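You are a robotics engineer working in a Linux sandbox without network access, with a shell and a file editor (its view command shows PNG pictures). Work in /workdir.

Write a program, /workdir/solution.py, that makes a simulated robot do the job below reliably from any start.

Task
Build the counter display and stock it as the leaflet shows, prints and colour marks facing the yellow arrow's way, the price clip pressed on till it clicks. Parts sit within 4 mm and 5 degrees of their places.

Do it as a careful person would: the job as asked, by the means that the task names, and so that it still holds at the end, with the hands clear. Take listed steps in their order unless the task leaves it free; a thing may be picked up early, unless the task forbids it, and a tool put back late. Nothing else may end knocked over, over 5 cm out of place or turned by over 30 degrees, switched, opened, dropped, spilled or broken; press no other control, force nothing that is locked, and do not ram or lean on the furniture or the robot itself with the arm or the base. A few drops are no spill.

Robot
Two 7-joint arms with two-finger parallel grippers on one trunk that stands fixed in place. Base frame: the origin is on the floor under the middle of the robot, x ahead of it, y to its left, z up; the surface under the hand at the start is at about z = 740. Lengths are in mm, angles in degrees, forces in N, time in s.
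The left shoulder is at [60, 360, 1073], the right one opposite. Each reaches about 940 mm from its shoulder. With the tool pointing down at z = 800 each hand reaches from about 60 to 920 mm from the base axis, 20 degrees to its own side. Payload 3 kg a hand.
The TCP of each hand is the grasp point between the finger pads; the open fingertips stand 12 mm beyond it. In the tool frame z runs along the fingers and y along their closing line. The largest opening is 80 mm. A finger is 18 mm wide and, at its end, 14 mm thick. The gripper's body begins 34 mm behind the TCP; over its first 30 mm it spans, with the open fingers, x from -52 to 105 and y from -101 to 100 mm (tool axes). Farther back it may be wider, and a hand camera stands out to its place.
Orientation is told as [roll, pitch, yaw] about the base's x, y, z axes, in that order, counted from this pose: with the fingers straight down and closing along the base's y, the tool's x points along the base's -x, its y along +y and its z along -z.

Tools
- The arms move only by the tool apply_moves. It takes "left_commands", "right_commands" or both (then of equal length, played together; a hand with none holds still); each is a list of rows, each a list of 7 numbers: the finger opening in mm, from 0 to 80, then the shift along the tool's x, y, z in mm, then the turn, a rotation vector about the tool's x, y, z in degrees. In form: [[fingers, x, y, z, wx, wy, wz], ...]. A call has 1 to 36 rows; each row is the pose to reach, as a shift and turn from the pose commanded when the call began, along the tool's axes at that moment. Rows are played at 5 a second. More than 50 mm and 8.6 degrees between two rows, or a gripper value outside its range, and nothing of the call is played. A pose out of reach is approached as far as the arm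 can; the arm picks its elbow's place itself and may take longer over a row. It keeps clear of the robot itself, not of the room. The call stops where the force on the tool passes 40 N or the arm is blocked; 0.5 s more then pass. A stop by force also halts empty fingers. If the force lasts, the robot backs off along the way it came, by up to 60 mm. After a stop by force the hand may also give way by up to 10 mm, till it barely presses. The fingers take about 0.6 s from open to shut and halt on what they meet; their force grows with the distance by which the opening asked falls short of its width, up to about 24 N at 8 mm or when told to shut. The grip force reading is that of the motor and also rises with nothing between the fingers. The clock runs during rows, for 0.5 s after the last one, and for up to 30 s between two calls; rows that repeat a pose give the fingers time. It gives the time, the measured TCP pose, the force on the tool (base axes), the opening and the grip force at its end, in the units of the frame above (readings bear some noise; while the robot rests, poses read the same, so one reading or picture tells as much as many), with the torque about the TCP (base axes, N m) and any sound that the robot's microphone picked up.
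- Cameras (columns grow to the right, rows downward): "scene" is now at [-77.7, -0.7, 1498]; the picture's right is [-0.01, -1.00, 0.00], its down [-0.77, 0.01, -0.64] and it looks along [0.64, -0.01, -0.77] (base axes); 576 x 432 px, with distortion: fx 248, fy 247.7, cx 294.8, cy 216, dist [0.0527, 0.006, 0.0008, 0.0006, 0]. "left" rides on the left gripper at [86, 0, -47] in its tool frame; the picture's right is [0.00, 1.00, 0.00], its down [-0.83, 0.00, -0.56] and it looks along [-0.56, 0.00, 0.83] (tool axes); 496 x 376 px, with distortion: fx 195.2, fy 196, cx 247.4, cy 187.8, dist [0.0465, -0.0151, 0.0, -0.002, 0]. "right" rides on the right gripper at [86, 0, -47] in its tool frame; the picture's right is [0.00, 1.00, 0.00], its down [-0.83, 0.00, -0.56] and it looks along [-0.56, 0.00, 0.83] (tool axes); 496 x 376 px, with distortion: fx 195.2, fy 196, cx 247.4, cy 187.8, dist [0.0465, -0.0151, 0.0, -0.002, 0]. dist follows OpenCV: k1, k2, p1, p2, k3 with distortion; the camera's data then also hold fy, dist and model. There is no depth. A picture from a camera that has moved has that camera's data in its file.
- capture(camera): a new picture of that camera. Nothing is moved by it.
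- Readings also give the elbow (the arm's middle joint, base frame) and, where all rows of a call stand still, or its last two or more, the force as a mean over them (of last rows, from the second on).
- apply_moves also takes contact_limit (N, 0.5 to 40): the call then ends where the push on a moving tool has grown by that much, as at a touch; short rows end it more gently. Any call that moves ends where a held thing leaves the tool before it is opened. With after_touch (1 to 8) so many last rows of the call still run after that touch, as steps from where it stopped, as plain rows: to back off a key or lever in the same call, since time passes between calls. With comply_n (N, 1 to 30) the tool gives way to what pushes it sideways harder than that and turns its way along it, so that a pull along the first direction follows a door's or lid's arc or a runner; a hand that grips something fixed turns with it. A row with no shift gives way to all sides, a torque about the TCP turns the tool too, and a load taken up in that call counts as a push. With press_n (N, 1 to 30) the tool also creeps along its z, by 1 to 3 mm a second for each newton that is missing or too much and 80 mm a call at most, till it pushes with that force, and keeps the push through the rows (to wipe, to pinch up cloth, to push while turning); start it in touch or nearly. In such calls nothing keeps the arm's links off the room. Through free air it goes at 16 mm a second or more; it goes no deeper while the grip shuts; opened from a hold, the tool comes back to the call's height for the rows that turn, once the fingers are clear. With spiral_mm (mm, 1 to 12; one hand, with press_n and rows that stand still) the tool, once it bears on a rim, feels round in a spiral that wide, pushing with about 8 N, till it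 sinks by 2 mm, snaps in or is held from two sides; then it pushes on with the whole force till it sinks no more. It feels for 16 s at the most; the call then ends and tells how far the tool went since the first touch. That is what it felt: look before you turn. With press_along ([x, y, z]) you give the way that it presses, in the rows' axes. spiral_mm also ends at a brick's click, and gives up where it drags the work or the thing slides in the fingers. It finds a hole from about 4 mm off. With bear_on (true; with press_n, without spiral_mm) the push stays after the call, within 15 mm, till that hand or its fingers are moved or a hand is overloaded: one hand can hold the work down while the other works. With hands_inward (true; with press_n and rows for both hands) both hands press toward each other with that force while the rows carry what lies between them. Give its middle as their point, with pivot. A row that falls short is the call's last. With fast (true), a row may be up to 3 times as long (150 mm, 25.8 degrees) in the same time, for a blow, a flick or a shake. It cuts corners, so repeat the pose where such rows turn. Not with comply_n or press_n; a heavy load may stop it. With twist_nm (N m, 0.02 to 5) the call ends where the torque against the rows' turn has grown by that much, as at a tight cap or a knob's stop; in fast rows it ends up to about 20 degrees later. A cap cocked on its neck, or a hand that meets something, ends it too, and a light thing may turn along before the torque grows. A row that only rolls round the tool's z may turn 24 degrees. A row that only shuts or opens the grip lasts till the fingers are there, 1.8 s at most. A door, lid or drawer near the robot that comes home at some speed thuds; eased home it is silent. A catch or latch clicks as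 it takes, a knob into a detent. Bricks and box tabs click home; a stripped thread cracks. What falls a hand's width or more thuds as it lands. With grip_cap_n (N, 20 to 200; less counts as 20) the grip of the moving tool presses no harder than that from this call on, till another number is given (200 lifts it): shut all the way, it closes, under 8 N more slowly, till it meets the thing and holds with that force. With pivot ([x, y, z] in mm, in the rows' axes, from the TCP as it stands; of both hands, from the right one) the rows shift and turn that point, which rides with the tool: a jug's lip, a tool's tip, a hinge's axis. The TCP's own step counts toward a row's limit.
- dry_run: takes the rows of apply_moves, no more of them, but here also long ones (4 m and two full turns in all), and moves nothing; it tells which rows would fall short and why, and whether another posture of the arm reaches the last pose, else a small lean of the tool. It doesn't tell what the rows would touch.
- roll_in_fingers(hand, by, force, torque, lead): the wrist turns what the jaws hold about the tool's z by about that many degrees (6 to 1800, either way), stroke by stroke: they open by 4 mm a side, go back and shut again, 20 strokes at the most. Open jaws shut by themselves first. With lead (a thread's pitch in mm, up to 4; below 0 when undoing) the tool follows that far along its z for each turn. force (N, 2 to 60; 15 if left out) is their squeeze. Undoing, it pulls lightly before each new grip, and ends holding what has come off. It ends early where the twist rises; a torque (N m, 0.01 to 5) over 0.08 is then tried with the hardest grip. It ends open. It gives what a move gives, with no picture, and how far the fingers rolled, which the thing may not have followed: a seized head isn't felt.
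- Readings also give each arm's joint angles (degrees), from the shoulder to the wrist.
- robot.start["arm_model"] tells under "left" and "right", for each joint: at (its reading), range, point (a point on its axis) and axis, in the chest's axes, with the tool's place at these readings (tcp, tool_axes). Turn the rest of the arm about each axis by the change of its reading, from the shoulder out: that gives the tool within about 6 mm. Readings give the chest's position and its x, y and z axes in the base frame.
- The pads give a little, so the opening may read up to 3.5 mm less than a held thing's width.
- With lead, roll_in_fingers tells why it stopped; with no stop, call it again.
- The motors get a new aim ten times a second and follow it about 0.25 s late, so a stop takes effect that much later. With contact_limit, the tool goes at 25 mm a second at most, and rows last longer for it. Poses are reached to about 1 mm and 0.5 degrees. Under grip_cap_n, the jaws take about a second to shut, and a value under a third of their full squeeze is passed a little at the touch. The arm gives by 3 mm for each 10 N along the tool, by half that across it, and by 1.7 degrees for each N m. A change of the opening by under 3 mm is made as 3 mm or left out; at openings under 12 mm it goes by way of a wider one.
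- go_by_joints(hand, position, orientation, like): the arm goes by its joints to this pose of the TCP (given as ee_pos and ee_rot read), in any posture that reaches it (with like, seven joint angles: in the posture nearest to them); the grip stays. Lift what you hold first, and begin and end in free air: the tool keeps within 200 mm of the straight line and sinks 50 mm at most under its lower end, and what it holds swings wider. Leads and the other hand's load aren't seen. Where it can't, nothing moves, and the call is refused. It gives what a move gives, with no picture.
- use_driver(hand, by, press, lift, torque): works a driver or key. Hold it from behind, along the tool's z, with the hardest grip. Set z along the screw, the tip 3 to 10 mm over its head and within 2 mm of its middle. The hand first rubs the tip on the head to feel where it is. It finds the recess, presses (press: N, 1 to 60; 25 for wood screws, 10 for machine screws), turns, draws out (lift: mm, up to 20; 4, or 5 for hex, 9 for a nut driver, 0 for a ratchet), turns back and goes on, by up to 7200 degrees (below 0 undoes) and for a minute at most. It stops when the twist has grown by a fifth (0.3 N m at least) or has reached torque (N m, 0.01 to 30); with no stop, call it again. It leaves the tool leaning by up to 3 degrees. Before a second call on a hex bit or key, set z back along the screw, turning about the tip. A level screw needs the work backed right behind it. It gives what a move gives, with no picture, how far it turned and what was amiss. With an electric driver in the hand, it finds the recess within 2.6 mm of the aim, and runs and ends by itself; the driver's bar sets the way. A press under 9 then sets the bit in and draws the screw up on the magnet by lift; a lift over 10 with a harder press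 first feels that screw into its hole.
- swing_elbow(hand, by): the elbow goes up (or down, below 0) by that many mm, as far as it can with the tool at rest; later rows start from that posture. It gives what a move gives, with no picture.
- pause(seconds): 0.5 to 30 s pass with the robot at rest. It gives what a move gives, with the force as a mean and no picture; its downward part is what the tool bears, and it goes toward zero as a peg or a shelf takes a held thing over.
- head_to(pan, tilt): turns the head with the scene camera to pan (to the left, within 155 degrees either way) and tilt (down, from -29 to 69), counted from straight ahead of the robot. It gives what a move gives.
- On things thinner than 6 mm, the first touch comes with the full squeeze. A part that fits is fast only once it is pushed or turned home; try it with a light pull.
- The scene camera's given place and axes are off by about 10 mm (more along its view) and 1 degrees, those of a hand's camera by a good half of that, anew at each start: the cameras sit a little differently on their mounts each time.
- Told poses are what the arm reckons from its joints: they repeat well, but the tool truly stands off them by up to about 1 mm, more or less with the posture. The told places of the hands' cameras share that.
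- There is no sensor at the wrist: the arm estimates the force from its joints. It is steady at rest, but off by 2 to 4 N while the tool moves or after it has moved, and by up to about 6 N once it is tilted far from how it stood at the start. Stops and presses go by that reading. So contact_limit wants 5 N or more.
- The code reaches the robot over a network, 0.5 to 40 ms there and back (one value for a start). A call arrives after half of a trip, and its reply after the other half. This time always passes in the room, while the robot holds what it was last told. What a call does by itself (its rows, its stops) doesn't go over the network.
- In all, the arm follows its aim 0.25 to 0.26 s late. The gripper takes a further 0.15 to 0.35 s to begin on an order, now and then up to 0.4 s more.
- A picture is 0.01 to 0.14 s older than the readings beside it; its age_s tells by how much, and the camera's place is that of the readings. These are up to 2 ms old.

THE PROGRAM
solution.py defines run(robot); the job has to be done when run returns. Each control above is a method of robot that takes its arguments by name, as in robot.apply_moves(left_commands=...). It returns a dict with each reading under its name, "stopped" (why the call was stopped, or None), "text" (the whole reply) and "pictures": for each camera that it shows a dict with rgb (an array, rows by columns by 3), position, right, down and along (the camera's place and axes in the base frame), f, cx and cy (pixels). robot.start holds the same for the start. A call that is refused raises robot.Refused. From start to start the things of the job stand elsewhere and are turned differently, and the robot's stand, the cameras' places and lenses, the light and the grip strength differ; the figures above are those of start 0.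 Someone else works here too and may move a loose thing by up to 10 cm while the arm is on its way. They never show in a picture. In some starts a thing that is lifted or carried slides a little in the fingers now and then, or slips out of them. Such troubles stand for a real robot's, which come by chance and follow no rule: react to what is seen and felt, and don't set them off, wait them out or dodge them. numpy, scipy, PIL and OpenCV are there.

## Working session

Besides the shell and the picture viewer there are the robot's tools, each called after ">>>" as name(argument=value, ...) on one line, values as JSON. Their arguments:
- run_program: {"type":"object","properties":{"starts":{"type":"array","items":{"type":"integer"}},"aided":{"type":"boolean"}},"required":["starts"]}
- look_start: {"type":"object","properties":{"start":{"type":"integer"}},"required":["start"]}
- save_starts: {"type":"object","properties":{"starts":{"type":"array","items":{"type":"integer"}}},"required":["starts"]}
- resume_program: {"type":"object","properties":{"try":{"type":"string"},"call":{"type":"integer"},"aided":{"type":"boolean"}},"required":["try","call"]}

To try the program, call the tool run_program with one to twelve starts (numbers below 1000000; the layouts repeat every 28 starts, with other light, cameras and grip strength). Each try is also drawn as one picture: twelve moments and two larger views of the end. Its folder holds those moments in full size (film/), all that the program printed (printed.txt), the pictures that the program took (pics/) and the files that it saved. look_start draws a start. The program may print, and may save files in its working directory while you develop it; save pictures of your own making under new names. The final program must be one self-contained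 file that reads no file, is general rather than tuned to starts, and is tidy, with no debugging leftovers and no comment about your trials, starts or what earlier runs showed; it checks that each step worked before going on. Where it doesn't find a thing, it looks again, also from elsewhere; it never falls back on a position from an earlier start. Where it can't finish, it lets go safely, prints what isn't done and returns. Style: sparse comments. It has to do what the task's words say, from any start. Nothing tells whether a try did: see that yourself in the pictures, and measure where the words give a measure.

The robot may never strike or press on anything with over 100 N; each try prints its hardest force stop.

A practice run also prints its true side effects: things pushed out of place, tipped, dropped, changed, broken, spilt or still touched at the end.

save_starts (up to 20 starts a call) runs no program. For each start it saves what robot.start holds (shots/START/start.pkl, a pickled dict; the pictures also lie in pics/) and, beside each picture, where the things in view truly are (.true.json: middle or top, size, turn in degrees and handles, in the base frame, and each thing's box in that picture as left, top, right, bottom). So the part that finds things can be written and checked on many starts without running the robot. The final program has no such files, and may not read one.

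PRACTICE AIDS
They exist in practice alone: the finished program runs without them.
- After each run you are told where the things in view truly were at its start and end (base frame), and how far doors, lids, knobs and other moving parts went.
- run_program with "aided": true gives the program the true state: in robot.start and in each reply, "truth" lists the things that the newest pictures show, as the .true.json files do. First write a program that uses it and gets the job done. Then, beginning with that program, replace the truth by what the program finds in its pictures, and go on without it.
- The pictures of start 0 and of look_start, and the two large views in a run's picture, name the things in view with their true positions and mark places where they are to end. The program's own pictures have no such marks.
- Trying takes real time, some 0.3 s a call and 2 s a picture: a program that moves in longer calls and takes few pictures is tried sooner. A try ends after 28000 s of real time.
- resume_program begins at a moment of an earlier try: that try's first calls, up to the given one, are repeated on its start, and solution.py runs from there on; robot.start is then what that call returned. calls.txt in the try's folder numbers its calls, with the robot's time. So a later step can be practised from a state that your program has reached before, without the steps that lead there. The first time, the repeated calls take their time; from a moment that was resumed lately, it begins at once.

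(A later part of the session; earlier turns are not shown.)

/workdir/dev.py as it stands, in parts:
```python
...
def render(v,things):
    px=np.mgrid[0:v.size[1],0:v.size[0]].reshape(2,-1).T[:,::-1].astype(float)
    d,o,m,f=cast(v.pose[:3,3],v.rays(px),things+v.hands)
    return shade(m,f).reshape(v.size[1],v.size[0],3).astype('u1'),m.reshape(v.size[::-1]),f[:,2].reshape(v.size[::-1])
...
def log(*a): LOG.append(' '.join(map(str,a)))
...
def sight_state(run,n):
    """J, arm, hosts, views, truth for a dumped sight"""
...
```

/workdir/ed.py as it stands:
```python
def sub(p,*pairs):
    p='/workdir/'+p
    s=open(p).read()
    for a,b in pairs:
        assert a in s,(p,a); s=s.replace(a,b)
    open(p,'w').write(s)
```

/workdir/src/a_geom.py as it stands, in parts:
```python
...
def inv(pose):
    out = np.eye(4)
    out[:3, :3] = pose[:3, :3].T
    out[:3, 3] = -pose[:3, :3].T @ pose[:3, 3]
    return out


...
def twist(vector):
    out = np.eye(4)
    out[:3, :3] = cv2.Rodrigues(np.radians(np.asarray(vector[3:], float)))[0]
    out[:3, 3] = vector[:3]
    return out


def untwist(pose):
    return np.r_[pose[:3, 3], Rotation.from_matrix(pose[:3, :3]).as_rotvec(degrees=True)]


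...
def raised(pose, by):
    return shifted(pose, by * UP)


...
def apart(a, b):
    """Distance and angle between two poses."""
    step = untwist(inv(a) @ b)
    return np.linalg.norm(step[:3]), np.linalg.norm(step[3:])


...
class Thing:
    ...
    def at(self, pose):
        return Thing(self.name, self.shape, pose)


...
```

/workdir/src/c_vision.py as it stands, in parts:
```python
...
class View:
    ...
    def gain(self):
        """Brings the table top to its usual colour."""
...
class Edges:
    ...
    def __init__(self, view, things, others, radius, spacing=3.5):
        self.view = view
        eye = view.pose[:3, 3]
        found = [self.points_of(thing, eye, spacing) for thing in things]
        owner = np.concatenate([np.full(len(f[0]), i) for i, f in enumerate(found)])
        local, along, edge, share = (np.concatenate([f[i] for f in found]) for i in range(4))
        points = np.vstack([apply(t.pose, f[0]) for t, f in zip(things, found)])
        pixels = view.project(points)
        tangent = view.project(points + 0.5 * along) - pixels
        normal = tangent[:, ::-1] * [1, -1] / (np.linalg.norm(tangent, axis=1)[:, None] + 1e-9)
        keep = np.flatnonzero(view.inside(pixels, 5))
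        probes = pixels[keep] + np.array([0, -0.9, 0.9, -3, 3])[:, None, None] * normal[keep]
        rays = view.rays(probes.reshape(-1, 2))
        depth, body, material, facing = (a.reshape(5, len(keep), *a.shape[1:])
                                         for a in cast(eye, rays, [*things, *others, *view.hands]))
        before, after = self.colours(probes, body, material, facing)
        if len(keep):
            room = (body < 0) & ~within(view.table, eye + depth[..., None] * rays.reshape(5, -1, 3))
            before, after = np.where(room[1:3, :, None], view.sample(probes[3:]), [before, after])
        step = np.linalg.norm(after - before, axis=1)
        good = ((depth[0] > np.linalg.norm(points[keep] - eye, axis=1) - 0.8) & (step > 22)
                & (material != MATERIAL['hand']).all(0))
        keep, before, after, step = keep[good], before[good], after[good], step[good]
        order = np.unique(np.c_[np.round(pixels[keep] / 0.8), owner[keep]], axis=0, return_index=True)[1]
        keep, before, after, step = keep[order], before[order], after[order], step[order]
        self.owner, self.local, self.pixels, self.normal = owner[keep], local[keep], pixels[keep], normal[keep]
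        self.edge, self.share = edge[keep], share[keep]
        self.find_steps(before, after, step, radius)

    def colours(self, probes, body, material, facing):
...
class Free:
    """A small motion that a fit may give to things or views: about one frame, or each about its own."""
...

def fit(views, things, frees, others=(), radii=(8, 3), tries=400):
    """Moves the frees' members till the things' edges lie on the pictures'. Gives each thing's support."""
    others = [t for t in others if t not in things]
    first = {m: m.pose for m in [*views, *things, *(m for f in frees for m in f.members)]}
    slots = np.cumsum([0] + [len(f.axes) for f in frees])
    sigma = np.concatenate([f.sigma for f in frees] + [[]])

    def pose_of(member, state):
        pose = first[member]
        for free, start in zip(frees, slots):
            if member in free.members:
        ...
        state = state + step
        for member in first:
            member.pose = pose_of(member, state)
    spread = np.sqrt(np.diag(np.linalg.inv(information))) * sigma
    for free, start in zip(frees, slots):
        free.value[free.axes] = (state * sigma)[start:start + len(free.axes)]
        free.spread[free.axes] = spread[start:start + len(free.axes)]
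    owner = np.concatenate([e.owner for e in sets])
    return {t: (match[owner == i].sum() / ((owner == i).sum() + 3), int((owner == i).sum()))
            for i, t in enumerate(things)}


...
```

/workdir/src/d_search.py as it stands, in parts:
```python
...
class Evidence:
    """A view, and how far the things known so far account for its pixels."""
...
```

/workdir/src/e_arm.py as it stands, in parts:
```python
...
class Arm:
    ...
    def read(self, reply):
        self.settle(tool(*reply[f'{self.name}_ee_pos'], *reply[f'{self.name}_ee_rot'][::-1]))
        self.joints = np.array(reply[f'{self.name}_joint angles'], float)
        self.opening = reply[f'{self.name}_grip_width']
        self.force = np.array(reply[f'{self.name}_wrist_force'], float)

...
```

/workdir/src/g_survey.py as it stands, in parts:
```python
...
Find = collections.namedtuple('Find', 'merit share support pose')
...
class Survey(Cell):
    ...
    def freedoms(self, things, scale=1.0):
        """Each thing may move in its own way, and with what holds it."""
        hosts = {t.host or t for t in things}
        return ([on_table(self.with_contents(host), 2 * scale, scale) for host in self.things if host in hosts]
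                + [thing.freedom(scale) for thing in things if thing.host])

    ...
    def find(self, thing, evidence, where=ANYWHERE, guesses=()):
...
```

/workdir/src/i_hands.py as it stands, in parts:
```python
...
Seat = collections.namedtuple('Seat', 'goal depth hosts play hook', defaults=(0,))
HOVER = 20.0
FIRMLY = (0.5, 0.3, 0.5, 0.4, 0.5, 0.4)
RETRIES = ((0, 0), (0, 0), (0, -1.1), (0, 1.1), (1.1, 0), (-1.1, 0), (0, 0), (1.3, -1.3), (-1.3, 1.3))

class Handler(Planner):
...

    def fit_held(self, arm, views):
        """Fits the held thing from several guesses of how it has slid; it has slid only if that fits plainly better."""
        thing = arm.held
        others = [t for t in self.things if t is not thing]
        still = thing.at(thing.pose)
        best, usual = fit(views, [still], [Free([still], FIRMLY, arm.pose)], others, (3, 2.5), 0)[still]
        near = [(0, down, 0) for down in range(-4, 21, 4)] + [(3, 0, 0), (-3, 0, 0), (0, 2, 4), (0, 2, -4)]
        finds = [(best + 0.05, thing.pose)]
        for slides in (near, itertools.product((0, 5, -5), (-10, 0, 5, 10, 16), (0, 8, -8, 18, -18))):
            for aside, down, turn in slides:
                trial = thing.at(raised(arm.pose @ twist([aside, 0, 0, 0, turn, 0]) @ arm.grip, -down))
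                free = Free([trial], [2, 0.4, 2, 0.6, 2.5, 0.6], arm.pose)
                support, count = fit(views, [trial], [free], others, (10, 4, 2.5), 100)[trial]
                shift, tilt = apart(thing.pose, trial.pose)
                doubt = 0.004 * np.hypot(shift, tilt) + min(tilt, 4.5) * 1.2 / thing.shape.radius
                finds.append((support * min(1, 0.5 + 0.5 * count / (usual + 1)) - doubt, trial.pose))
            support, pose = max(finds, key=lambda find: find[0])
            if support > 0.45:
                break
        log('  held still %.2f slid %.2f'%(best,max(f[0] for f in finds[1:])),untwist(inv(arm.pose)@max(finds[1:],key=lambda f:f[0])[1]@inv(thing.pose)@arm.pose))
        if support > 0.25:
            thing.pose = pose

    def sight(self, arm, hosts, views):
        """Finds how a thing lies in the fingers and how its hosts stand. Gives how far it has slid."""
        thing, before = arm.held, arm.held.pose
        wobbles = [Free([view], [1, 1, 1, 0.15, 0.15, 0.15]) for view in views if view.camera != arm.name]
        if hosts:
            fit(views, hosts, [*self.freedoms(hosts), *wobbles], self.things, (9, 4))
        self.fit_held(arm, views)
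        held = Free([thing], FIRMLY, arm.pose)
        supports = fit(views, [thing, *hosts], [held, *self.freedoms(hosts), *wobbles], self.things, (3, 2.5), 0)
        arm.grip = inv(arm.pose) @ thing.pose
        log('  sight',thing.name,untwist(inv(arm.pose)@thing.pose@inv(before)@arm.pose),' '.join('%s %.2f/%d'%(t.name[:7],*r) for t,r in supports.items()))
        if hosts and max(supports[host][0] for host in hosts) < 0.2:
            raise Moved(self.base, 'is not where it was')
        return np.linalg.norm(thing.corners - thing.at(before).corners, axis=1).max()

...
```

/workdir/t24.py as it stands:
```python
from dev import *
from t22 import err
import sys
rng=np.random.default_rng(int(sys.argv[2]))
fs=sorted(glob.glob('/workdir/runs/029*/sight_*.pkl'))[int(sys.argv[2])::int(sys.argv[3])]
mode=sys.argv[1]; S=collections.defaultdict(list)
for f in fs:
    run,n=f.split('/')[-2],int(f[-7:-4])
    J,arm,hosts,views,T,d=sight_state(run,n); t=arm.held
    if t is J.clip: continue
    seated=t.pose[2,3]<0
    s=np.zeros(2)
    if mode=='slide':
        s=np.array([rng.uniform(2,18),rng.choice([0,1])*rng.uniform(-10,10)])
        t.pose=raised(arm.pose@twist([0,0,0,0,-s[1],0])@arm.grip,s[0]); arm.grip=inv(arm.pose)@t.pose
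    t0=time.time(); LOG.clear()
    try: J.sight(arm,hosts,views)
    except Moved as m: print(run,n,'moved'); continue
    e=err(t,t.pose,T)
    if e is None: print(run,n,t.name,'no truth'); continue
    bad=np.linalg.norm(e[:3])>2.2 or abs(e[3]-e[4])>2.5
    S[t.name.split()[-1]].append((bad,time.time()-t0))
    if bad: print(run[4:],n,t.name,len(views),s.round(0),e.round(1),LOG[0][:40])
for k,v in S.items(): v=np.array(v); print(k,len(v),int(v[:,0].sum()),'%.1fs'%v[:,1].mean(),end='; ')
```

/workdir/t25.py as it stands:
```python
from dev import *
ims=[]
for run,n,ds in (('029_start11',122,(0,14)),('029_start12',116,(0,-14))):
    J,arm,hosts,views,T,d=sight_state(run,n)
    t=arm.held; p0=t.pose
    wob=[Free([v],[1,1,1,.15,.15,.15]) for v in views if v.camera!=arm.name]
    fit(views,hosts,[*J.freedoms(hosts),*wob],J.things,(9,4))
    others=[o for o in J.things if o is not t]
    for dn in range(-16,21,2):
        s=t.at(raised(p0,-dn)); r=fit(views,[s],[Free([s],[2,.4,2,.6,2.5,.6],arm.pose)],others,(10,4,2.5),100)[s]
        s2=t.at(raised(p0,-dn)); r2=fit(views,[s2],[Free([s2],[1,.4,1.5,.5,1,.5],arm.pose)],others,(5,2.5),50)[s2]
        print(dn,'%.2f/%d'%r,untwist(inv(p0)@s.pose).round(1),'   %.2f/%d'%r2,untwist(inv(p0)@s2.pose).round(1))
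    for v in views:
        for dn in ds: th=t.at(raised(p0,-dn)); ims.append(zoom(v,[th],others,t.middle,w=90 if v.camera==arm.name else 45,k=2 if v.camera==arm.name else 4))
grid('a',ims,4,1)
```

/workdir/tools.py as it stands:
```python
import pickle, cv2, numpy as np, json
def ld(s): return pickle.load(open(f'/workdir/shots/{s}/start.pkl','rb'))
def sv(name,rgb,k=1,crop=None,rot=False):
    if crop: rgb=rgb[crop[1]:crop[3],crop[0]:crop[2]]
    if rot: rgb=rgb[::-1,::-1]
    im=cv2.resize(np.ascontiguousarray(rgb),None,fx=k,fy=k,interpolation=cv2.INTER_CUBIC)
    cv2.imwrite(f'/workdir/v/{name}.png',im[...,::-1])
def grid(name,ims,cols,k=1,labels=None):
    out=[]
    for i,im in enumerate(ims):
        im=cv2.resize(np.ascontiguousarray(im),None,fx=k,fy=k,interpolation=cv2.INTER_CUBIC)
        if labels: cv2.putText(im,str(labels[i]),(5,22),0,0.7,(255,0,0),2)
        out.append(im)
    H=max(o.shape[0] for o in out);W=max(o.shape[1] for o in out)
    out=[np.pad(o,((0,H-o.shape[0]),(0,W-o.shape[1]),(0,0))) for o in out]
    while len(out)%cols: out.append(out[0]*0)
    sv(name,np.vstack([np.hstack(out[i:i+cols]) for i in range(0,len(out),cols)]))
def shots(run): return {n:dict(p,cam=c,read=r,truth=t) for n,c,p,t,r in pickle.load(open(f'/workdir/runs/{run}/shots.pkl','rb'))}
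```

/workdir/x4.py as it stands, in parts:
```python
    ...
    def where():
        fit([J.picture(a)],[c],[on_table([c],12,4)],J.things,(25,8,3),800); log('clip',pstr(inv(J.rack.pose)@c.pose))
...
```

```bash
cd /workdir && python - <<'E'
from ed import sub
sub('src/c_vision.py',
("""        self.edge, self.share = edge[keep], share[keep]
""","""        self.edge, self.share = edge[keep], share[keep]
        self.upright = abs(along[keep, 2]) > 0.9
"""),
("""def fit(views, things, frees, others=(), radii=(8, 3), tries=400):
    \"\"\"Moves the frees' members till the things' edges lie on the pictures'. Gives each thing's support.\"\"\"
""","""def fit(views, things, frees, others=(), radii=(8, 3), tries=400, evenly=False):
    \"\"\"Moves the frees' members till the things' edges lie on the pictures'. Gives each thing's support.

    Evenly means that upright edges, which fit at any height, count no more than the others.
    \"\"\"
"""),
("""    return {t: (match[owner == i].sum() / ((owner == i).sum() + 3), int((owner == i).sum()))
            for i, t in enumerate(things)}
""","""    upright = np.concatenate([e.upright for e in sets])
    weight = np.where(upright, min(1, ((~upright).sum() + 10) / (1.3 * upright.sum() + 1)), 1) if evenly else 1
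    return {t: ((match * weight)[owner == i].sum() / ((weight * (owner == i)).sum() + 3), int((owner == i).sum()))
            for i, t in enumerate(things)}
"""))
sub('src/i_hands.py',
("others, (3, 2.5), 0)[still]","others, (3, 2.5), 0, True)[still]"),
("others, (10, 4, 2.5), 100)[trial]","others, (10, 4, 2.5), 100, True)[trial]"))
E
sed -i "s/(10,4,2.5),100)/(10,4,2.5),100,True)/; s/(5,2.5),50)/(5,2.5),50,True)/" t25.py; python t25.py | sed -n '9,19p;21,32p'
(python t24.py none 0 3 > o1.txt 2>&1 &  python t24.py slide 1 3 > o2.txt 2>&1; wait); grep -v "no truth" o1.txt; echo; echo ----; grep -v "no truth" o2.txt
```

```text
0 0.35/248 [ 0.1 -1.2 -0.2 -2.8 -0.2 -0.1]    0.30/227 [ 0.1  0.  -0.  -1.  -0.2 -0. ]
2 0.30/224 [ 0.1 -0.7 -1.2 -2.3 -0.2 -0. ]    0.28/207 [ 0.   0.2 -2.8 -0.8 -0.1 -0. ]
4 0.30/211 [ 0.1 -0.7 -3.  -2.2 -0.1 -0. ]    0.29/207 [ 0.1  0.2 -2.8 -0.8 -0.2 -0. ]
6 0.29/234 [ 0.   0.3 -9.7 -0.7 -0.1 -0. ]    0.25/241 [ 0.   0.4 -6.8 -0.5 -0.1 -0. ]
8 0.29/246 [ 0.   0.2 -9.7 -0.8 -0.1 -0. ]    0.29/232 [ 0.   0.5 -9.6 -0.4 -0.1  0. ]
10 0.30/226 [ -0.   -1.9 -13.1  -2.8   0.   -0.1]    0.28/247 [ 0.   0.4 -9.6 -0.3 -0.1  0. ]
12 0.38/229 [  0.   -1.7 -15.   -2.2  -0.   -0.2]    0.29/243 [  0.    0.5 -11.   -0.3  -0.1  -0. ]
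14 0.36/247 [  0.   -1.7 -15.   -2.2  -0.1  -0.2]    0.35/242 [ -0.1  -2.  -15.1  -2.2   0.   -0.1]
16 0.36/246 [  0.   -1.6 -15.1  -2.2  -0.1  -0.2]    0.36/249 [ -0.   -1.5 -15.2  -1.7  -0.   -0.1]
18 0.37/247 [  0.1  -1.6 -15.2  -2.1  -0.1  -0.2]    0.36/249 [  0.1  -0.1 -16.6  -0.7  -0.2  -0.1]
20 0.37/195 [  0.2   2.7 -19.7   2.   -0.2   0. ]    0.27/239 [  0.   -1.7 -20.3  -2.   -0.1  -0.1]
-14 0.29/238 [ 0.1 -0.  13.4 -2.2 -0.3  0. ]    0.29/236 [ 0.1  0.8 13.6 -0.5 -0.2 -0. ]
-12 0.29/238 [ 0.1 -0.  13.4 -2.2 -0.3  0. ]    0.24/229 [ 0.1  0.7 12.3 -0.1 -0.1 -0. ]
-10 0.39/208 [ 0.1  0.5  7.4 -0.7 -0.1 -0. ]    0.24/225 [ 0.1  0.6  9.6 -0.4 -0.1 -0. ]
-8 0.39/206 [ 0.1  0.4  7.4 -0.8 -0.1 -0. ]    0.41/212 [ 0.   0.7  7.5 -0.2 -0.1 -0. ]
-6 0.39/206 [ 0.1  0.3  7.4 -1.  -0.1 -0. ]    0.28/211 [ 0.   0.4  6.  -0.3 -0.1 -0. ]
-4 0.41/187 [ 0.   0.3  1.2 -0.8 -0.1 -0. ]    0.29/206 [ 0.   0.5  4.8 -0.3 -0.1 -0. ]
-2 0.42/198 [ 0.  -0.2 -0.  -0.6 -0.  -0.1]    0.44/190 [ 0.  -0.1 -0.  -0.5 -0.  -0.1]
0 0.42/199 [ 0.  -0.1 -0.  -0.5 -0.  -0.1]    0.42/198 [ 0.  -0.1 -0.  -0.5 -0.  -0.1]
2 0.42/197 [ 0.  -0.3 -0.  -0.6 -0.  -0.1]    0.43/196 [-0.   0.9 -3.7  0.1 -0.  -0. ]
4 0.41/165 [ 0.2 -5.3 -5.8 -7.2 -0.3  0.1]    0.43/192 [-0.   0.8 -3.8 -0.  -0.  -0. ]
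6 0.43/195 [-0.   0.5 -3.9 -0.6 -0.  -0. ]    0.32/181 [-0.   0.8 -5.1  0.  -0.  -0. ]
8 0.34/144 [ 0.   0.3 -7.5 -0.7 -0.  -0. ]    0.33/144 [ 0.   0.8 -7.6  0.  -0.  -0. ]
start11 88 green serum 2 [0. 0.] [-2.1  1.5  0.   0.8  1. ]   held still 0.52 slid 0.43 [ 0.15  0.97
start11 122 yellow lip balm 2 [0. 0.] [-1.4  0.3 15.   0.2  1. ]   held still 0.29 slid 0.31 [-1.1   0.09
start11 128 yellow lip balm 2 [0. 0.] [-1.1  0.3 13.7  0.2  0. ]   held still 0.36 slid 0.36 [0.17 0.01 0
start11 134 yellow lip balm 2 [0. 0.] [-1.1  0.9 13.2  0.3  0. ]   held still 0.33 slid 0.35 [ 5.31  0.07
start15 139 header 2 [0. 0.] [ 1.1  0.7 -2.2  0.3  1. ]   held still 0.76 slid 0.75 [ 0.29  0.03
start16 104 pink lip balm 2 [0. 0.] [ 0.3  1.2 -0.7  0.7  4. ]   held still 0.73 slid 0.73 [ 0.09  0.01
start8 61 cream tier 1 [0. 0.] [ 1.6 -1.7 -0.1  0.8  0. ]   held still 0.70 slid 0.69 [-0.15  0.36
start8 118 green lip balm 2 [0. 0.] [0.2 1.  0.1 3.  0. ]   held still 0.40 slid 0.46 [-1.39 -0.12
wing 9 0 2.1s; brace 4 0 1.3s; tier 16 1 1.9s; serum 12 1 1.6s; balm 16 5 2.6s; cream 3 0 1.0s; header 4 1 1.8s; topper 4 0 0.8s; 

----
start11 82 pink serum 2 [ 5. -0.] [-2.4  1.   1.2  1.5  1. ]   held still 0.29 slid 0.43 [-1.95  0.99
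start11 108 green lip balm 2 [14. -0.] [-0.3  0.  -1.   4.6  0. ]   held still 0.23 slid 0.49 [ 4.04 -0.03
start11 124 yellow lip balm 2 [10.  0.] [-0.8  0.6 24.8  0.5  1. ]   held still 0.23 slid 0.28 [ 2.82  0.1 
start11 130 yellow lip balm 2 [14.  0.] [-1.6  1.1 13.7  0.5  0. ]   held still 0.23 slid 0.29 [ 4.58  0.14
start11 136 yellow lip balm 2 [17.  0.] [-1.1  0.8 13.6  0.2  0. ]   held still 0.26 slid 0.34 [ 5.67  0.14
start12 63 pink cream 1 [4. 6.] [-0.1 -2.3  1.1  0.4  0. ]   held still 0.29 slid 0.69 [ 2.42 -0.05
start12 116 yellow lip balm 2 [14.  0.] [-0.3  1.2  7.4  0.1  0. ]   held still 0.29 slid 0.35 [ 1.22 -0.03
start13 42 brace 2 [4. 0.] [ 0.  -0.4  3.1  0.7  0. ]   held still 0.45 slid 0.48 [-1.23  0.12
start13 96 yellow serum 2 [ 3. -7.] [-1.9  0.5  0.7  5.8  0. ]   held still 0.33 slid 0.35 [ 1.47  0.43
start13 104 pink lip balm 2 [ 8. -4.] [0.2 0.3 8.7 5.  0. ]   held still 0.30 slid 0.45 [-3.25  0.06
start15 118 green lip balm 1 [13. -0.] [ 0.6 -1.7 20.9  0.8  3. ]   held still 0.35 slid 0.43 [-0.17  0.15
start16 90 green serum 2 [15.  5.] [ 1.1  0.3 -0.1  3.4  0. ]   held still 0.12 slid 0.40 [ 6.38 -0.06
start16 108 green lip balm 2 [17. -0.] [ 0.9  0.8 -0.3  4.4  0. ]   held still 0.23 slid 0.37 [ 4.41 -0.08
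start8 47 lip balm tier 1 [13.  0.] [ 2.3 -1.4 -0.   0.9  0. ]   held still 0.12 slid 0.62 [-0.06  0.3 
start8 112 pink lip balm 2 [14. -6.] [-0.2  0.4 -0.3  5.8  0. ]   held still 0.32 slid 0.50 [ 1.21 -0.21
wing 7 0 4.3s; brace 6 1 1.3s; tier 13 1 1.3s; cream 6 1 1.5s; serum 12 3 3.9s; balm 18 9 3.2s; topper 2 0 0.7s; header 5 0 1.4s; 
```

```bash
cd /workdir && cat src/d_search.py; grep -n -A22 "def rate" src/g_survey.py
```

```text
# ---------------------------------------------------------------- finding things

def lying(shape, *turns):
    """The poses in which a shape lies on a level top, for some (pitch, roll)."""
    poses = [frame(0, 0, 0, 0, pitch, roll) for pitch, roll in turns]
    return [raised(pose, -apply(pose, shape.corners)[:, 2].min()) for pose in poses]


def spread_out(points, count):
    """The numbers of about so many points that stand for all of them."""
    middles = kmeans2(points, min(int(count) + 2, len(points)), minit='++', seed=0)[0]
    return np.linalg.norm(points - middles[:, None], axis=2).argmin(1)


@functools.cache
def surface(shape):
    """Points that stand for a shape's outside: place, normal times area, and material."""
    body = Thing('', shape, frame(0, 0, 9000))
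    random = np.random.default_rng(0)
    out = []
    for axis, sign in itertools.product(range(3), (-1, 1)):
        normal = sign * np.eye(3)[axis]
        aims = random.uniform(shape.low, shape.high, (1500, 3)) + 9000 * UP
        eye = body.middle + 8000 * normal
        rays = (aims - eye) / np.linalg.norm(aims - eye, axis=1)[:, None]
        depth, owner, material, _ = cast(eye, rays, [body])
        area = np.delete(shape.high - shape.low, axis).prod() / len(rays)
        for kind in np.unique(material[owner == 0]):
            hits = np.flatnonzero((owner == 0) & (material == kind))
            some = spread_out(aims[hits] * (1 - abs(normal)), np.sqrt(len(hits) * area) * 14 / min(shape.radius, 130))
            some = hits[some]
            out += [np.r_[eye + depth[i] * rays[i] - 9000 * UP, normal * area * len(hits) / len(some), kind]
                    for i in some]
    out = np.array(out)
    return out[:, :3], out[:, 3:6], out[:, 6].astype(int)


def agreement(seen, expected):
    """As likeness, for logarithms of colours, and less forgiving of what is too bright."""
    ratio = seen - expected
    level = ratio.mean(-1)
    tint = (ratio * ratio).sum(-1) - 3 * level * level
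    return np.exp(-tint / 0.045 - (level / np.where(level > 0, 0.55, 0.8)) ** 2)


def logarithm(colours):
    return np.log(np.maximum(colours, 0) + 15).astype(np.float32)


class Evidence:
    """A view, and how far the things known so far account for its pixels."""

    def __init__(self, view, known, stride=2):
        self.view, self.stride, self.eye = view, stride, view.pose[:3, 3]
        self.pixels = np.mgrid[0:view.size[0]:stride, 0:view.size[1]:stride].reshape(2, -1).T
        self.rows = len(range(0, view.size[1], stride))
        self.rays = view.rays(self.pixels)
        self.logs = logarithm(cv2.GaussianBlur(view.image, (0, 0), 0.7))
        self.seen = self.logs[self.pixels[:, 1], self.pixels[:, 0]]
        self.depth, owner, material, facing = cast(self.eye, self.rays, [*known, *view.hands])
        self.known = agreement(self.seen, logarithm(shade(material, facing)))
        self.known[(owner < 0) & ~within(view.table, self.eye + self.rays * self.depth[:, None])] = 0.6
        hands = (material == MATERIAL['hand']).reshape(-1, self.rows).astype(np.uint8)
        self.depth[cv2.dilate(hands, np.ones((5, 5))).ravel() > 0] = 0

    def gain(self, thing, keep=False):
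        """How many more pixels are accounted for with this thing, and how many it covers."""
        index = np.flatnonzero(passes(self.eye, self.rays, thing.bounds))
        depth, owner, material, facing = cast(self.eye, self.rays[index], [thing])
        front = (owner == 0) & (depth < self.depth[index] + 0.5)
        index = index[front]
        fits = agreement(self.seen[index], logarithm(shade(material[front], facing[front])))
        gained = float((fits - self.known[index]).sum())
        if keep:
            self.depth[index], self.known[index] = depth[front], fits
        return np.array([gained, len(index)]) * self.stride ** 2

    def cells(self, pixels):
        pixels = np.clip(np.rint(pixels), 0, self.view.size - 1).astype(int) // self.stride
        return pixels[..., 0] * self.rows + pixels[..., 1]

    def guess(self, shape, poses):
        """A quick gain for many poses of a shape."""
        points, areas, materials = surface(shape)
        turn = poses[:, :3, :3].transpose(0, 2, 1)
        points, areas = points @ turn + poses[:, None, :3, 3], areas @ turn
        to_eye = self.eye - points
        distance = np.linalg.norm(to_eye, axis=2)
        size = (areas * to_eye).sum(2) / distance ** 3 * self.view.focal.prod()
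        pose, point = np.nonzero(size > 0)
        pixels = np.rint(self.view.project(points[pose, point])).astype(int)
        inside = self.view.inside(pixels, 0)
        pose, point, pixels = pose[inside], point[inside], pixels[inside]
        cell = self.cells(pixels)
        areas = areas[pose, point]
        expected = logarithm(shade(materials[point], areas / np.linalg.norm(areas, axis=1)[:, None]))
        gain = agreement(self.logs[pixels[:, 1], pixels[:, 0]], expected) - self.known[cell] - 0.1
        return np.bincount(pose, gain * size[pose, point] * (distance[pose, point] < self.depth[cell] + 6), len(poses))


def table_outline(views):
    """The outline of the large patches of table top that some views show."""
    points = []
    for view in views:
        logs = logarithm(cv2.GaussianBlur(view.image, (0, 0), 1.5))
        bare = agreement(logs, logarithm(PALETTE[MATERIAL['table']])) > 0.7
        _, patch, stats, _ = cv2.connectedComponentsWithStats(
            cv2.morphologyEx(bare.astype(np.uint8), cv2.MORPH_OPEN, np.ones((5, 5))))
        sizes = stats[1:, cv2.CC_STAT_AREA]
        rays = view.rays(np.argwhere(np.r_[False, sizes > 0.15 * sizes.max(initial=0)][patch])[::7, ::-1])
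        rays = rays[rays[:, 2] < -0.25]
        points.append(view.pose[:2, 3] + rays[:, :2] * (TABLE - view.pose[2, 3]) / rays[:, 2:])
    return ConvexHull(np.vstack(points))


def candidates(evidence, shape, keys, rests, floor, near, reach, count=4, seeds=1500):
    """The likeliest poses of a shape within reach of a point, grown from stray pixels of its key materials."""
    random = np.random.default_rng(1)
    points, _, materials = surface(shape)
    rests = np.array(rests)

    def poses_of(states):
        x, y, yaw, rest = states.T
        poses = rests[rest.astype(int)]
        spin = np.tile(np.eye(4), (len(states), 1, 1))
        spin[:, :3, :3] = Rotation.from_euler('z', yaw[:, None], degrees=True).as_matrix()
        spin[:, :3, 3] = np.c_[x, y, floor(states[:, :2])]
        spin[:, :2, 3] -= (spin[:, :2, :3] @ (poses[:, :3] @ np.r_[shape.middle, 1])[..., None])[..., 0]
        return spin @ poses

    def allowed(states):
        return (np.hypot(*(states[:, :2] - near[:2]).T) < reach) & within(evidence[0].view.table, states)

    def scores(states):
        poses = poses_of(states)
        return sum(e.guess(shape, poses) for e in evidence) - 1e6 * ~allowed(states)

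    found = []
    for e, key in itertools.product(evidence, keys):
        colour = logarithm(PALETTE[MATERIAL[key]] * 0.75)
        weight = np.maximum(agreement(e.seen, colour) - e.known - 0.15, 0) * (e.depth > 0) * (e.rays[:, 2] < -0.2)
        if not weight.any():
            continue
        rays = e.rays[random.choice(len(weight), 8 * seeds, p=weight / weight.sum(dtype=float))]
        states = np.c_[np.tile(near[:2], (len(rays), 1)), random.uniform(-180, 180, len(rays)),
                       random.integers(len(rests), size=len(rays))]
        poses = poses_of(states)
        spots = random.choice(points[materials == MATERIAL[key]], len(rays))
        spots = (poses[:, :3, :3] @ spots[..., None])[..., 0] + poses[:, :3, 3]
        states[:, :2] += (e.eye + rays * ((spots[:, 2] - e.eye[2]) / rays[:, 2])[:, None] - spots)[:, :2]
        found.append(states[allowed(states)][:seeds // len(evidence)])
    states = np.vstack(found + [np.zeros((0, 4))])
    if not len(states):
        return []
    size = min(shape.radius, 90)
    for keep, spread in ((40, 1.0), (30, 0.7), (20, 0.45), (14, 0.3), (12, 0.2), (10, 0.12)):
        states = distinct(states, scores(states), size * 0.3, 25, keep)
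        trials = np.repeat(states[:, None], 24, 1)
        trials[:, 1:, :3] += random.normal(size=(len(states), 23, 3)) * spread * [size * 0.2, size * 0.2, 16]
        trials[:, 1:4, :3] = states[:, None, :3] + np.outer([90, 180, 270], [0, 0, 1])
        trials[:, 4:7, 3] = random.integers(len(rests), size=(len(states), 3))
        states = trials.reshape(-1, 4)
    return list(poses_of(distinct(states, scores(states), size * 0.3, 25, count)))


def distinct(states, scores, shift, turn, count):
    states = states[np.argsort(-scores)]
    out = []
    while len(states) and len(out) < count:
        out.append(states[0])
        step = states - states[0]
        states = states[(np.hypot(*step[:, :2].T) > shift) | (abs(wrap(step[:, 2])) > turn) | (step[:, 3] != 0)]
    return np.array(out)
103:    def rate(self, thing, pose, evidence, rough=True):
104-        """Fits a thing from a guess, and tells how well the pictures bear it out."""
105-        trial = thing.at(pose)
106-        views = [e.view for e in evidence if e.view.inside(e.view.project(trial.middle), -40)] or [evidence[0].view]
107-        near = [t for t in self.things if t is not thing
108-                and np.linalg.norm(t.middle - trial.middle) < t.shape.radius + thing.shape.radius + 120]
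109-        if rough:
110-            fit(views, [trial], [on_table([trial], 6, 7)], near, (8, 3), 200)
111-        support, count = fit(views, [trial], [on_table([trial], 1, 1)], near, (2.5,), 0)[trial]
112-        gained, area = sum(e.gain(trial) for e in evidence)
113-        return Find(max(gained + 14 * (support - 0.2) * count, 0) * support, gained / (area + 20), support, trial.pose)
114-
115-    def turnings(self, thing, pose, evidence):
116-        """How well each way round fits a thing in this place, the best first."""
117-        return sorted((self.rate(thing, p, evidence, False) for p in thing.alike(pose)), key=lambda find: -find.merit)
118-
119-    def search(self, thing, evidence, where=ANYWHERE, guesses=(), floor=None):
120-        """The likeliest pose of a thing."""
121-        floor = floor or self.floor
122-        poses = [*guesses, *candidates(evidence, thing.shape, thing.keys, thing.rests, floor, *where, 5)]
123-        finds = [self.rate(thing, pose, evidence) for pose in poses]
124-        for number, find in enumerate(finds[len(guesses):], len(guesses)):
125-            trial = thing.at(find.pose)
```

```bash
cd /workdir && cat > t25.py <<'E'
from dev import *
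ims=[]
for run,n in (('029_start11',122),('029_start11',128),('029_start12',116),('029_start13',104),('029_start15',118),('029_start13',42),('029_start13',96)):
    J,arm,hosts,views,T,d=sight_state(run,n)
    t=arm.held; p0=t.pose
    wob=[Free([v],[1,1,1,.15,.15,.15]) for v in views if v.camera!=arm.name]
    fit(views,hosts,[*J.freedoms(hosts),*wob],J.things,(9,4))
    others=[o for o in J.things if o is not t]
    t0=time.time(); ev=[Evidence(v,others) for v in views]; print(run,n,t.name,'%.2fs'%(time.time()-t0))
    G=np.array([[e.gain(t.at(raised(p0,-dn))) for e in ev] for dn in range(-16,21,2)])
    for k in range(len(ev)): print('  ',(G[:,k,0]/G[8,k,1]*100).round().astype(int),G[8,k,1])
    v=views[-1]; ims+=[np.clip(v.image,0,255).astype('u1')[::-1,::-1],render(v,others+[t])[0][::-1,::-1]]
grid('a',ims[:8],4,.75)
E
python t25.py
```

```text
029_start11 122 yellow lip balm 0.15s
   [19 19 19 30 30 30 42 43 45 55 55 61 68 68 70 70 69 69 69] 76.0
   [ 3  2  3  4  6  8 11 14 17 20 22 23 25 28 31 34 34 32 28] 9532.0
029_start11 128 yellow lip balm 0.14s
   [18 25 25 33 39 39 53 53 54 66 66 70 76 76 75 75 75 75 75] 96.0
   [ 2  2  2  4  6  8 11 13 17 19 21 23 25 28 30 33 33 31 28] 9484.0
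029_start12 116 yellow lip balm 0.16s
   [40 40 40 40 40 40 40 40 40 40 40 40 40 40 40 40 40 40 40] 248.0
   [-12  -8  -5   4  11  15  19  22  27  23  19  17  14  12  12  13  14  15  13] 5096.0
029_start13 104 pink lip balm 0.18s
   [50 50 51 51 51 51 51 51 51 51 50 50 50 50 50 50 50 50 50] 196.0
   [23 23 23 23 24 27 31 37 45 39 31 27 24 22 23 24 24 25 24] 4012.0Traceback (most recent call last):
  File "/workdir/t25.py", line 7, in <module>
    fit(views,hosts,[*J.freedoms(hosts),*wob],J.things,(9,4))
    ~~~^^^^^^^^^^^^^^^^^^^^^^^^^^^^^^^^^^^^^^^^^^^^^^^^^^^^^^
  File "/workdir/src/c_vision.py", line 234, in fit
    sets = [Edges(view, things, others, radius, 5 if radius > 6 else 3.5) for view in views]
            ~~~~~^^^^^^^^^^^^^^^^^^^^^^^^^^^^^^^^^^^^^^^^^^^^^^^^^^^^^^^^
  File "/workdir/src/c_vision.py", line 98, in __init__
    owner = np.concatenate([np.full(len(f[0]), i) for i, f in enumerate(found)])
ValueError: need at least one array to concatenate
```

View /workdir/v/a.png

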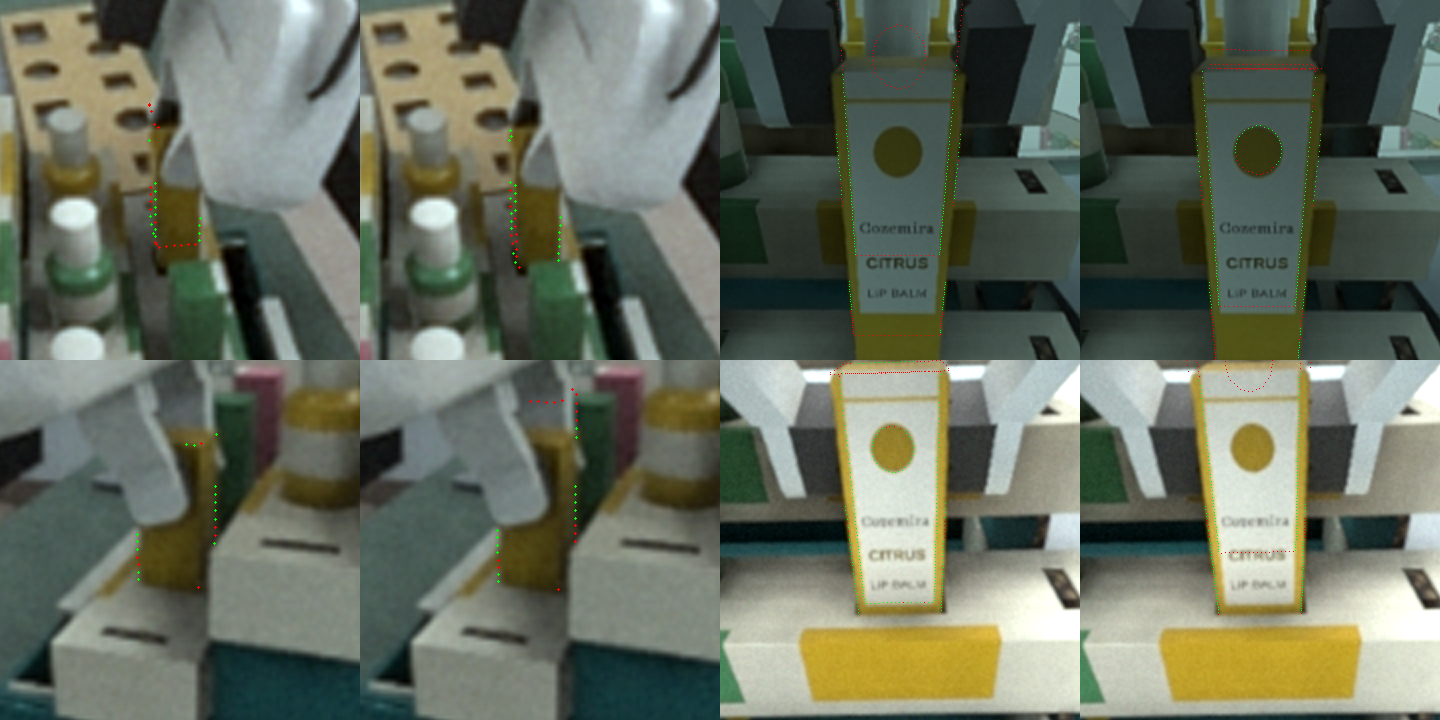

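```bash
cd /workdir && python - <<'E'
import re
s=open('src/i_hands.py').read()
a=s.index('    def fit_held'); b=s.index('    def sight')
s=s[:a]+'''    def fit_held(self, arm, views):
        """Fits the held thing from several guesses of how it has slid; it has slid only if that fits plainly better."""
        thing = arm.held
        others = [t for t in self.things if t is not thing]
        evidence = [Evidence(view, others) for view in views]
        area = sum(e.gain(thing)[1] for e in evidence) + 200

        def rate(pose, sigma, radii, tries):
            trial = thing.at(pose)
            support, count = fit(views, [trial], [Free([trial], sigma, arm.pose)], others, radii, tries, EVEN)[trial]
            gained, covered = sum(e.gain(trial) for e in evidence)
            shift, tilt = apart(thing.pose, trial.pose)
            doubt = 0.003 * np.hypot(shift, tilt) + min(tilt, 4.5) * 1.2 / thing.shape.radius + 0.05 * (tries > 0)
            return Find(support * min(1, 0.6 + 0.5 * covered / area) + GW*gained / area - doubt, gained / area, support,
                        trial.pose)

        finds = [rate(thing.pose, FIRMLY, (3, 2.5), 0)]
        near = [(0, down, 0) for down in range(-4, 21, 4)] + [(3, 0, 0), (-3, 0, 0), (0, 2, 4), (0, 2, -4)]
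        for slides in (near, itertools.product((0, 5, -5), (-10, 0, 5, 10, 16), (0, 8, -8, 18, -18))):
            finds += [rate(raised(arm.pose @ twist([aside, 0, 0, 0, turn, 0]) @ arm.grip, -down),
                           (2, 0.4, 2, 0.6, 2.5, 0.6), (10, 4, 2.5), 100) for aside, down, turn in slides]
            best = max(finds, key=lambda find: find.merit)
            if best.support > 0.4:
                break
        log('  held still %.2f %.2f %.2f slid %.2f %.2f %.2f'%(*finds[0][:3],*max(finds[1:],key=lambda f:f[0])[:3]),untwist(inv(arm.pose)@max(finds[1:],key=lambda f:f[0])[3]@inv(thing.pose)@arm.pose))
        if best.support > 0.2:
            thing.pose = best.pose

'''+s[b:]
s=s.replace("HOVER = 20.0\n","HOVER = 20.0\nEVEN=True; GW=1\n")
open('src/i_hands.py','w').write(s)
E
grep -n "^Find" src/*.py; sed -i "s/^mode=sys.argv\[1\];/exec(' '.join(sys.argv[4:]))\nmode=sys.argv[1];/; s/LOG\[0\]\[:40\]/LOG[0][12:52]/; s/if e is None: print(run,n,t.name,'no truth'); continue/if e is None: continue/" t24.py
(python t24.py slide 1 3 > o1.txt 2>&1 &  python t24.py slide 1 3 EVEN=False > o2.txt 2>&1; wait); cat o1.txt; echo; echo ----; cat o2.txt
```

```text
src/g_survey.py:16:Find = collections.namedtuple('Find', 'merit share support pose')
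start11 82 pink serum 2 [ 5. -0.] [-2.5  1.   1.3  1.5  1. ]  0.33 0.05 0.29 slid 0.46 0.06 0.48 [-1.
start11 108 green lip balm 2 [14. -0.] [-0.3  0.  -1.   4.6  0. ]  0.31 0.09 0.23 slid 0.77 0.35 0.73 [ 4.
start11 124 yellow lip balm 2 [10.  0.] [-0.8  0.6  5.3  0.7  1. ]  0.26 0.04 0.23 slid 0.41 0.26 0.28 [ 6.
start11 130 yellow lip balm 2 [14.  0.] [-1.6  1.1 13.7  0.5  0. ]  0.24 0.02 0.23 slid 0.43 0.18 0.36 [ 4.
start11 136 yellow lip balm 2 [17.  0.] [-1.1  0.8 13.6  0.2  0. ]  0.31 0.06 0.26 slid 0.51 0.21 0.41 [ 5.
start12 63 pink cream 1 [4. 6.] [-0.1 -2.3  1.1  0.4  0. ]  0.71 0.47 0.29 slid 1.17 0.51 0.85 [ 2.
start15 118 green lip balm 1 [13. -0.] [ 0.6 -1.6  9.   0.9  3. ]  0.35 0.01 0.35 slid 0.61 0.30 0.45 [ 3.
start16 27 near wing 2 [ 7. -0.] [ 0.   2.2 -0.2  0.2  0. ]  0.85 0.34 0.51 slid 1.02 0.41 0.68 [-0.
start16 108 green lip balm 2 [17. -0.] [ 0.9  0.8 -0.3  4.4  0. ]  0.20 -0.01 0.23 slid 0.52 0.18 0.60 [ 4
start8 47 lip balm tier 1 [13.  0.] [ 2.3 -1.4 -0.   0.9  0. ]  0.01 -0.10 0.12 slid 0.51 -0.07 0.68 [-
wing 7 1 1.6s; brace 6 0 2.2s; tier 13 1 2.4s; cream 6 1 1.7s; serum 12 1 1.9s; balm 18 6 2.6s; topper 2 0 0.8s; header 5 0 2.7s; 
----
start11 82 pink serum 2 [ 5. -0.] [-2.5  1.   1.3  1.5  1. ]  0.33 0.05 0.29 slid 0.46 0.06 0.48 [-1.
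start11 108 green lip balm 2 [14. -0.] [-0.3  0.  -1.   4.6  0. ]  0.31 0.09 0.23 slid 0.77 0.35 0.73 [ 4.
start11 124 yellow lip balm 2 [10.  0.] [-0.8  0.6  5.3  0.7  1. ]  0.26 0.04 0.23 slid 0.41 0.26 0.28 [ 6.
start11 130 yellow lip balm 2 [14.  0.] [-1.6  1.1 13.7  0.5  0. ]  0.24 0.02 0.23 slid 0.43 0.18 0.36 [ 4.
start11 136 yellow lip balm 2 [17.  0.] [-1.1  0.8 13.6  0.2  0. ]  0.31 0.06 0.26 slid 0.51 0.21 0.41 [ 5.
start12 63 pink cream 1 [4. 6.] [-0.1 -2.3  1.1  0.4  0. ]  0.71 0.47 0.29 slid 1.17 0.51 0.85 [ 2.
start15 118 green lip balm 1 [13. -0.] [ 0.6 -1.6  9.   0.9  3. ]  0.35 0.01 0.35 slid 0.61 0.30 0.45 [ 3.
start16 27 near wing 2 [ 7. -0.] [ 0.   2.2 -0.2  0.2  0. ]  0.85 0.34 0.51 slid 1.02 0.41 0.68 [-0.
start16 108 green lip balm 2 [17. -0.] [ 0.9  0.8 -0.3  4.4  0. ]  0.20 -0.01 0.23 slid 0.52 0.18 0.60 [ 4
start8 47 lip balm tier 1 [13.  0.] [ 2.3 -1.4 -0.   0.9  0. ]  0.01 -0.10 0.12 slid 0.51 -0.07 0.68 [-
wing 7 1 1.6s; brace 6 0 2.2s; tier 13 1 2.3s; cream 6 1 1.7s; serum 12 1 1.8s; balm 18 6 2.5s; topper 2 0 1.1s; header 5 0 2.9s; 
```

```bash
cd /workdir && sed -i "s/^import sys/import sys,dev/" t24.py
(python t24.py slide 1 3 dev.EVEN=False > o1.txt 2>&1 &  python t24.py none 0 3 dev.EVEN=False > o2.txt 2>&1; wait); cat o1.txt; echo; echo ----; cat o2.txt;  (python t24.py none 0 3 > o1.txt 2>&1 &  python t24.py none 2 3 > o2.txt 2>&1; wait); echo; echo ----; cat o1.txt; echo; echo ----; cat o2.txt
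```

```text
start11 82 pink serum 2 [ 5. -0.] [-2.5  1.   1.3  1.5  1. ]  0.33 0.05 0.29 slid 0.46 0.06 0.48 [-1.
start11 108 green lip balm 2 [14. -0.] [-0.3  0.  -1.   4.6  0. ]  0.41 0.09 0.33 slid 0.75 0.35 0.71 [ 4.
start11 124 yellow lip balm 2 [10.  0.] [-0.8  0.6  5.3  0.7  1. ]  0.37 0.04 0.34 slid 0.49 0.26 0.35 [ 6.
start11 130 yellow lip balm 2 [14.  0.] [-1.6  1.1 13.7  0.5  0. ]  0.36 0.02 0.34 slid 0.48 0.18 0.41 [ 4.
start11 136 yellow lip balm 2 [17.  0.] [-1.1  0.6 13.5  0.7  0. ]  0.45 0.06 0.41 slid 0.56 0.22 0.48 [ 5.
start12 63 pink cream 1 [4. 6.] [-0.1 -2.3  1.1  0.4  0. ]  0.80 0.47 0.38 slid 1.17 0.51 0.85 [ 2.
start15 118 green lip balm 1 [13. -0.] [ 0.6 -1.6  9.   0.9  3. ]  0.54 0.01 0.54 slid 0.63 0.30 0.48 [ 3.
start16 27 near wing 2 [ 7. -0.] [ 0.   2.2 -0.2  0.2  0. ]  0.88 0.34 0.54 slid 1.03 0.41 0.70 [-0.
start8 47 lip balm tier 1 [13.  0.] [ 2.3 -1.4 -0.   0.9  0. ]  0.01 -0.10 0.12 slid 0.51 -0.07 0.68 [-
wing 7 1 1.5s; brace 6 0 2.1s; tier 13 1 2.2s; cream 6 1 1.4s; serum 12 1 1.9s; balm 18 5 2.1s; topper 2 0 1.0s; header 5 0 2.9s; 
----
start11 88 green serum 2 [0. 0.] [-2.1  1.5  0.   0.8  1. ]  0.78 0.27 0.52 slid 0.65 0.27 0.50 [ 0.
start11 128 yellow lip balm 2 [0. 0.] [-1.1  0.6 -2.3  0.2  0. ]  0.56 0.17 0.40 slid 0.63 0.33 0.41 [ 5.
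start16 104 pink lip balm 2 [0. 0.] [ 0.3  1.2 -0.7  0.8  4. ]  0.99 0.26 0.74 slid 0.94 0.26 0.74 [ 0.
start8 24 near wing 2 [0. 0.] [-0.2  2.2  0.4  0.   0. ]  1.03 0.43 0.61 slid 0.99 0.43 0.62 [-1.
start8 61 cream tier 1 [0. 0.] [ 1.7 -1.7 -0.1  0.8  0. ]  1.07 0.39 0.70 slid 1.03 0.39 0.70 [-0.
wing 9 1 1.5s; brace 4 0 1.8s; tier 16 1 2.5s; serum 12 1 1.9s; balm 16 2 1.8s; cream 3 0 1.0s; header 4 0 2.8s; topper 4 0 1.1s; 
----
start11 88 green serum 2 [0. 0.] [-2.1  1.5  0.   0.8  1. ]  0.78 0.27 0.52 slid 0.65 0.27 0.50 [ 0.
start11 128 yellow lip balm 2 [0. 0.] [-1.1  0.6 -2.3  0.2  0. ]  0.52 0.17 0.36 slid 0.58 0.33 0.36 [ 5.
start16 104 pink lip balm 2 [0. 0.] [ 0.3  1.2 -0.7  0.8  4. ]  0.98 0.26 0.73 slid 0.94 0.26 0.74 [ 0.
start8 24 near wing 2 [0. 0.] [-0.2  2.2  0.4  0.   0. ]  1.02 0.43 0.60 slid 0.98 0.43 0.60 [-1.
start8 61 cream tier 1 [0. 0.] [ 1.7 -1.7 -0.1  0.8  0. ]  1.07 0.39 0.70 slid 1.03 0.39 0.70 [-0.
start8 118 green lip balm 2 [0. 0.] [0.2 1.  0.1 3.  0. ]  0.66 0.27 0.40 slid 0.70 0.28 0.58 [-1.
wing 9 1 2.1s; brace 4 0 2.1s; tier 16 1 2.4s; serum 12 1 1.8s; balm 16 3 2.6s; cream 3 0 1.0s; header 4 0 2.7s; topper 4 0 1.0s; 
----
start11 84 pink serum 2 [0. 0.] [-2.2  1.3 -0.5  0.5  0. ]  0.36 -0.04 0.40 slid 0.33 -0.03 0.43 [-
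start11 120 yellow lip balm 2 [0. 0.] [-0.9  0.9 -2.2  0.6  1. ]  0.46 0.16 0.32 slid 0.59 0.32 0.40 [ 3.
start11 126 yellow lip balm 2 [0. 0.] [-1.2  0.8 -1.9  0.3  1. ]  0.46 0.16 0.30 slid 0.61 0.33 0.40 [ 5.
start12 110 green lip balm 2 [0. 0.] [-0.2 -0.7 -0.7  4.3  0. ]  0.91 0.44 0.47 slid 1.02 0.51 0.72 [-1.
start13 116 yellow lip balm 2 [0. 0.] [-0.9  0.9 -0.7  5.1  0. ]  0.63 0.25 0.39 slid 0.71 0.32 0.60 [-1.
start16 102 pink lip balm 2 [0. 0.] [ 1.   1.  -1.3  0.3  4. ]  1.12 0.43 0.70 slid 1.05 0.43 0.71 [-0.
wing 8 0 1.6s; brace 6 0 2.2s; tier 14 0 2.7s; cream 5 0 1.9s; serum 12 1 2.0s; balm 17 5 2.3s; header 3 0 2.7s; topper 4 0 1.0s; 
```

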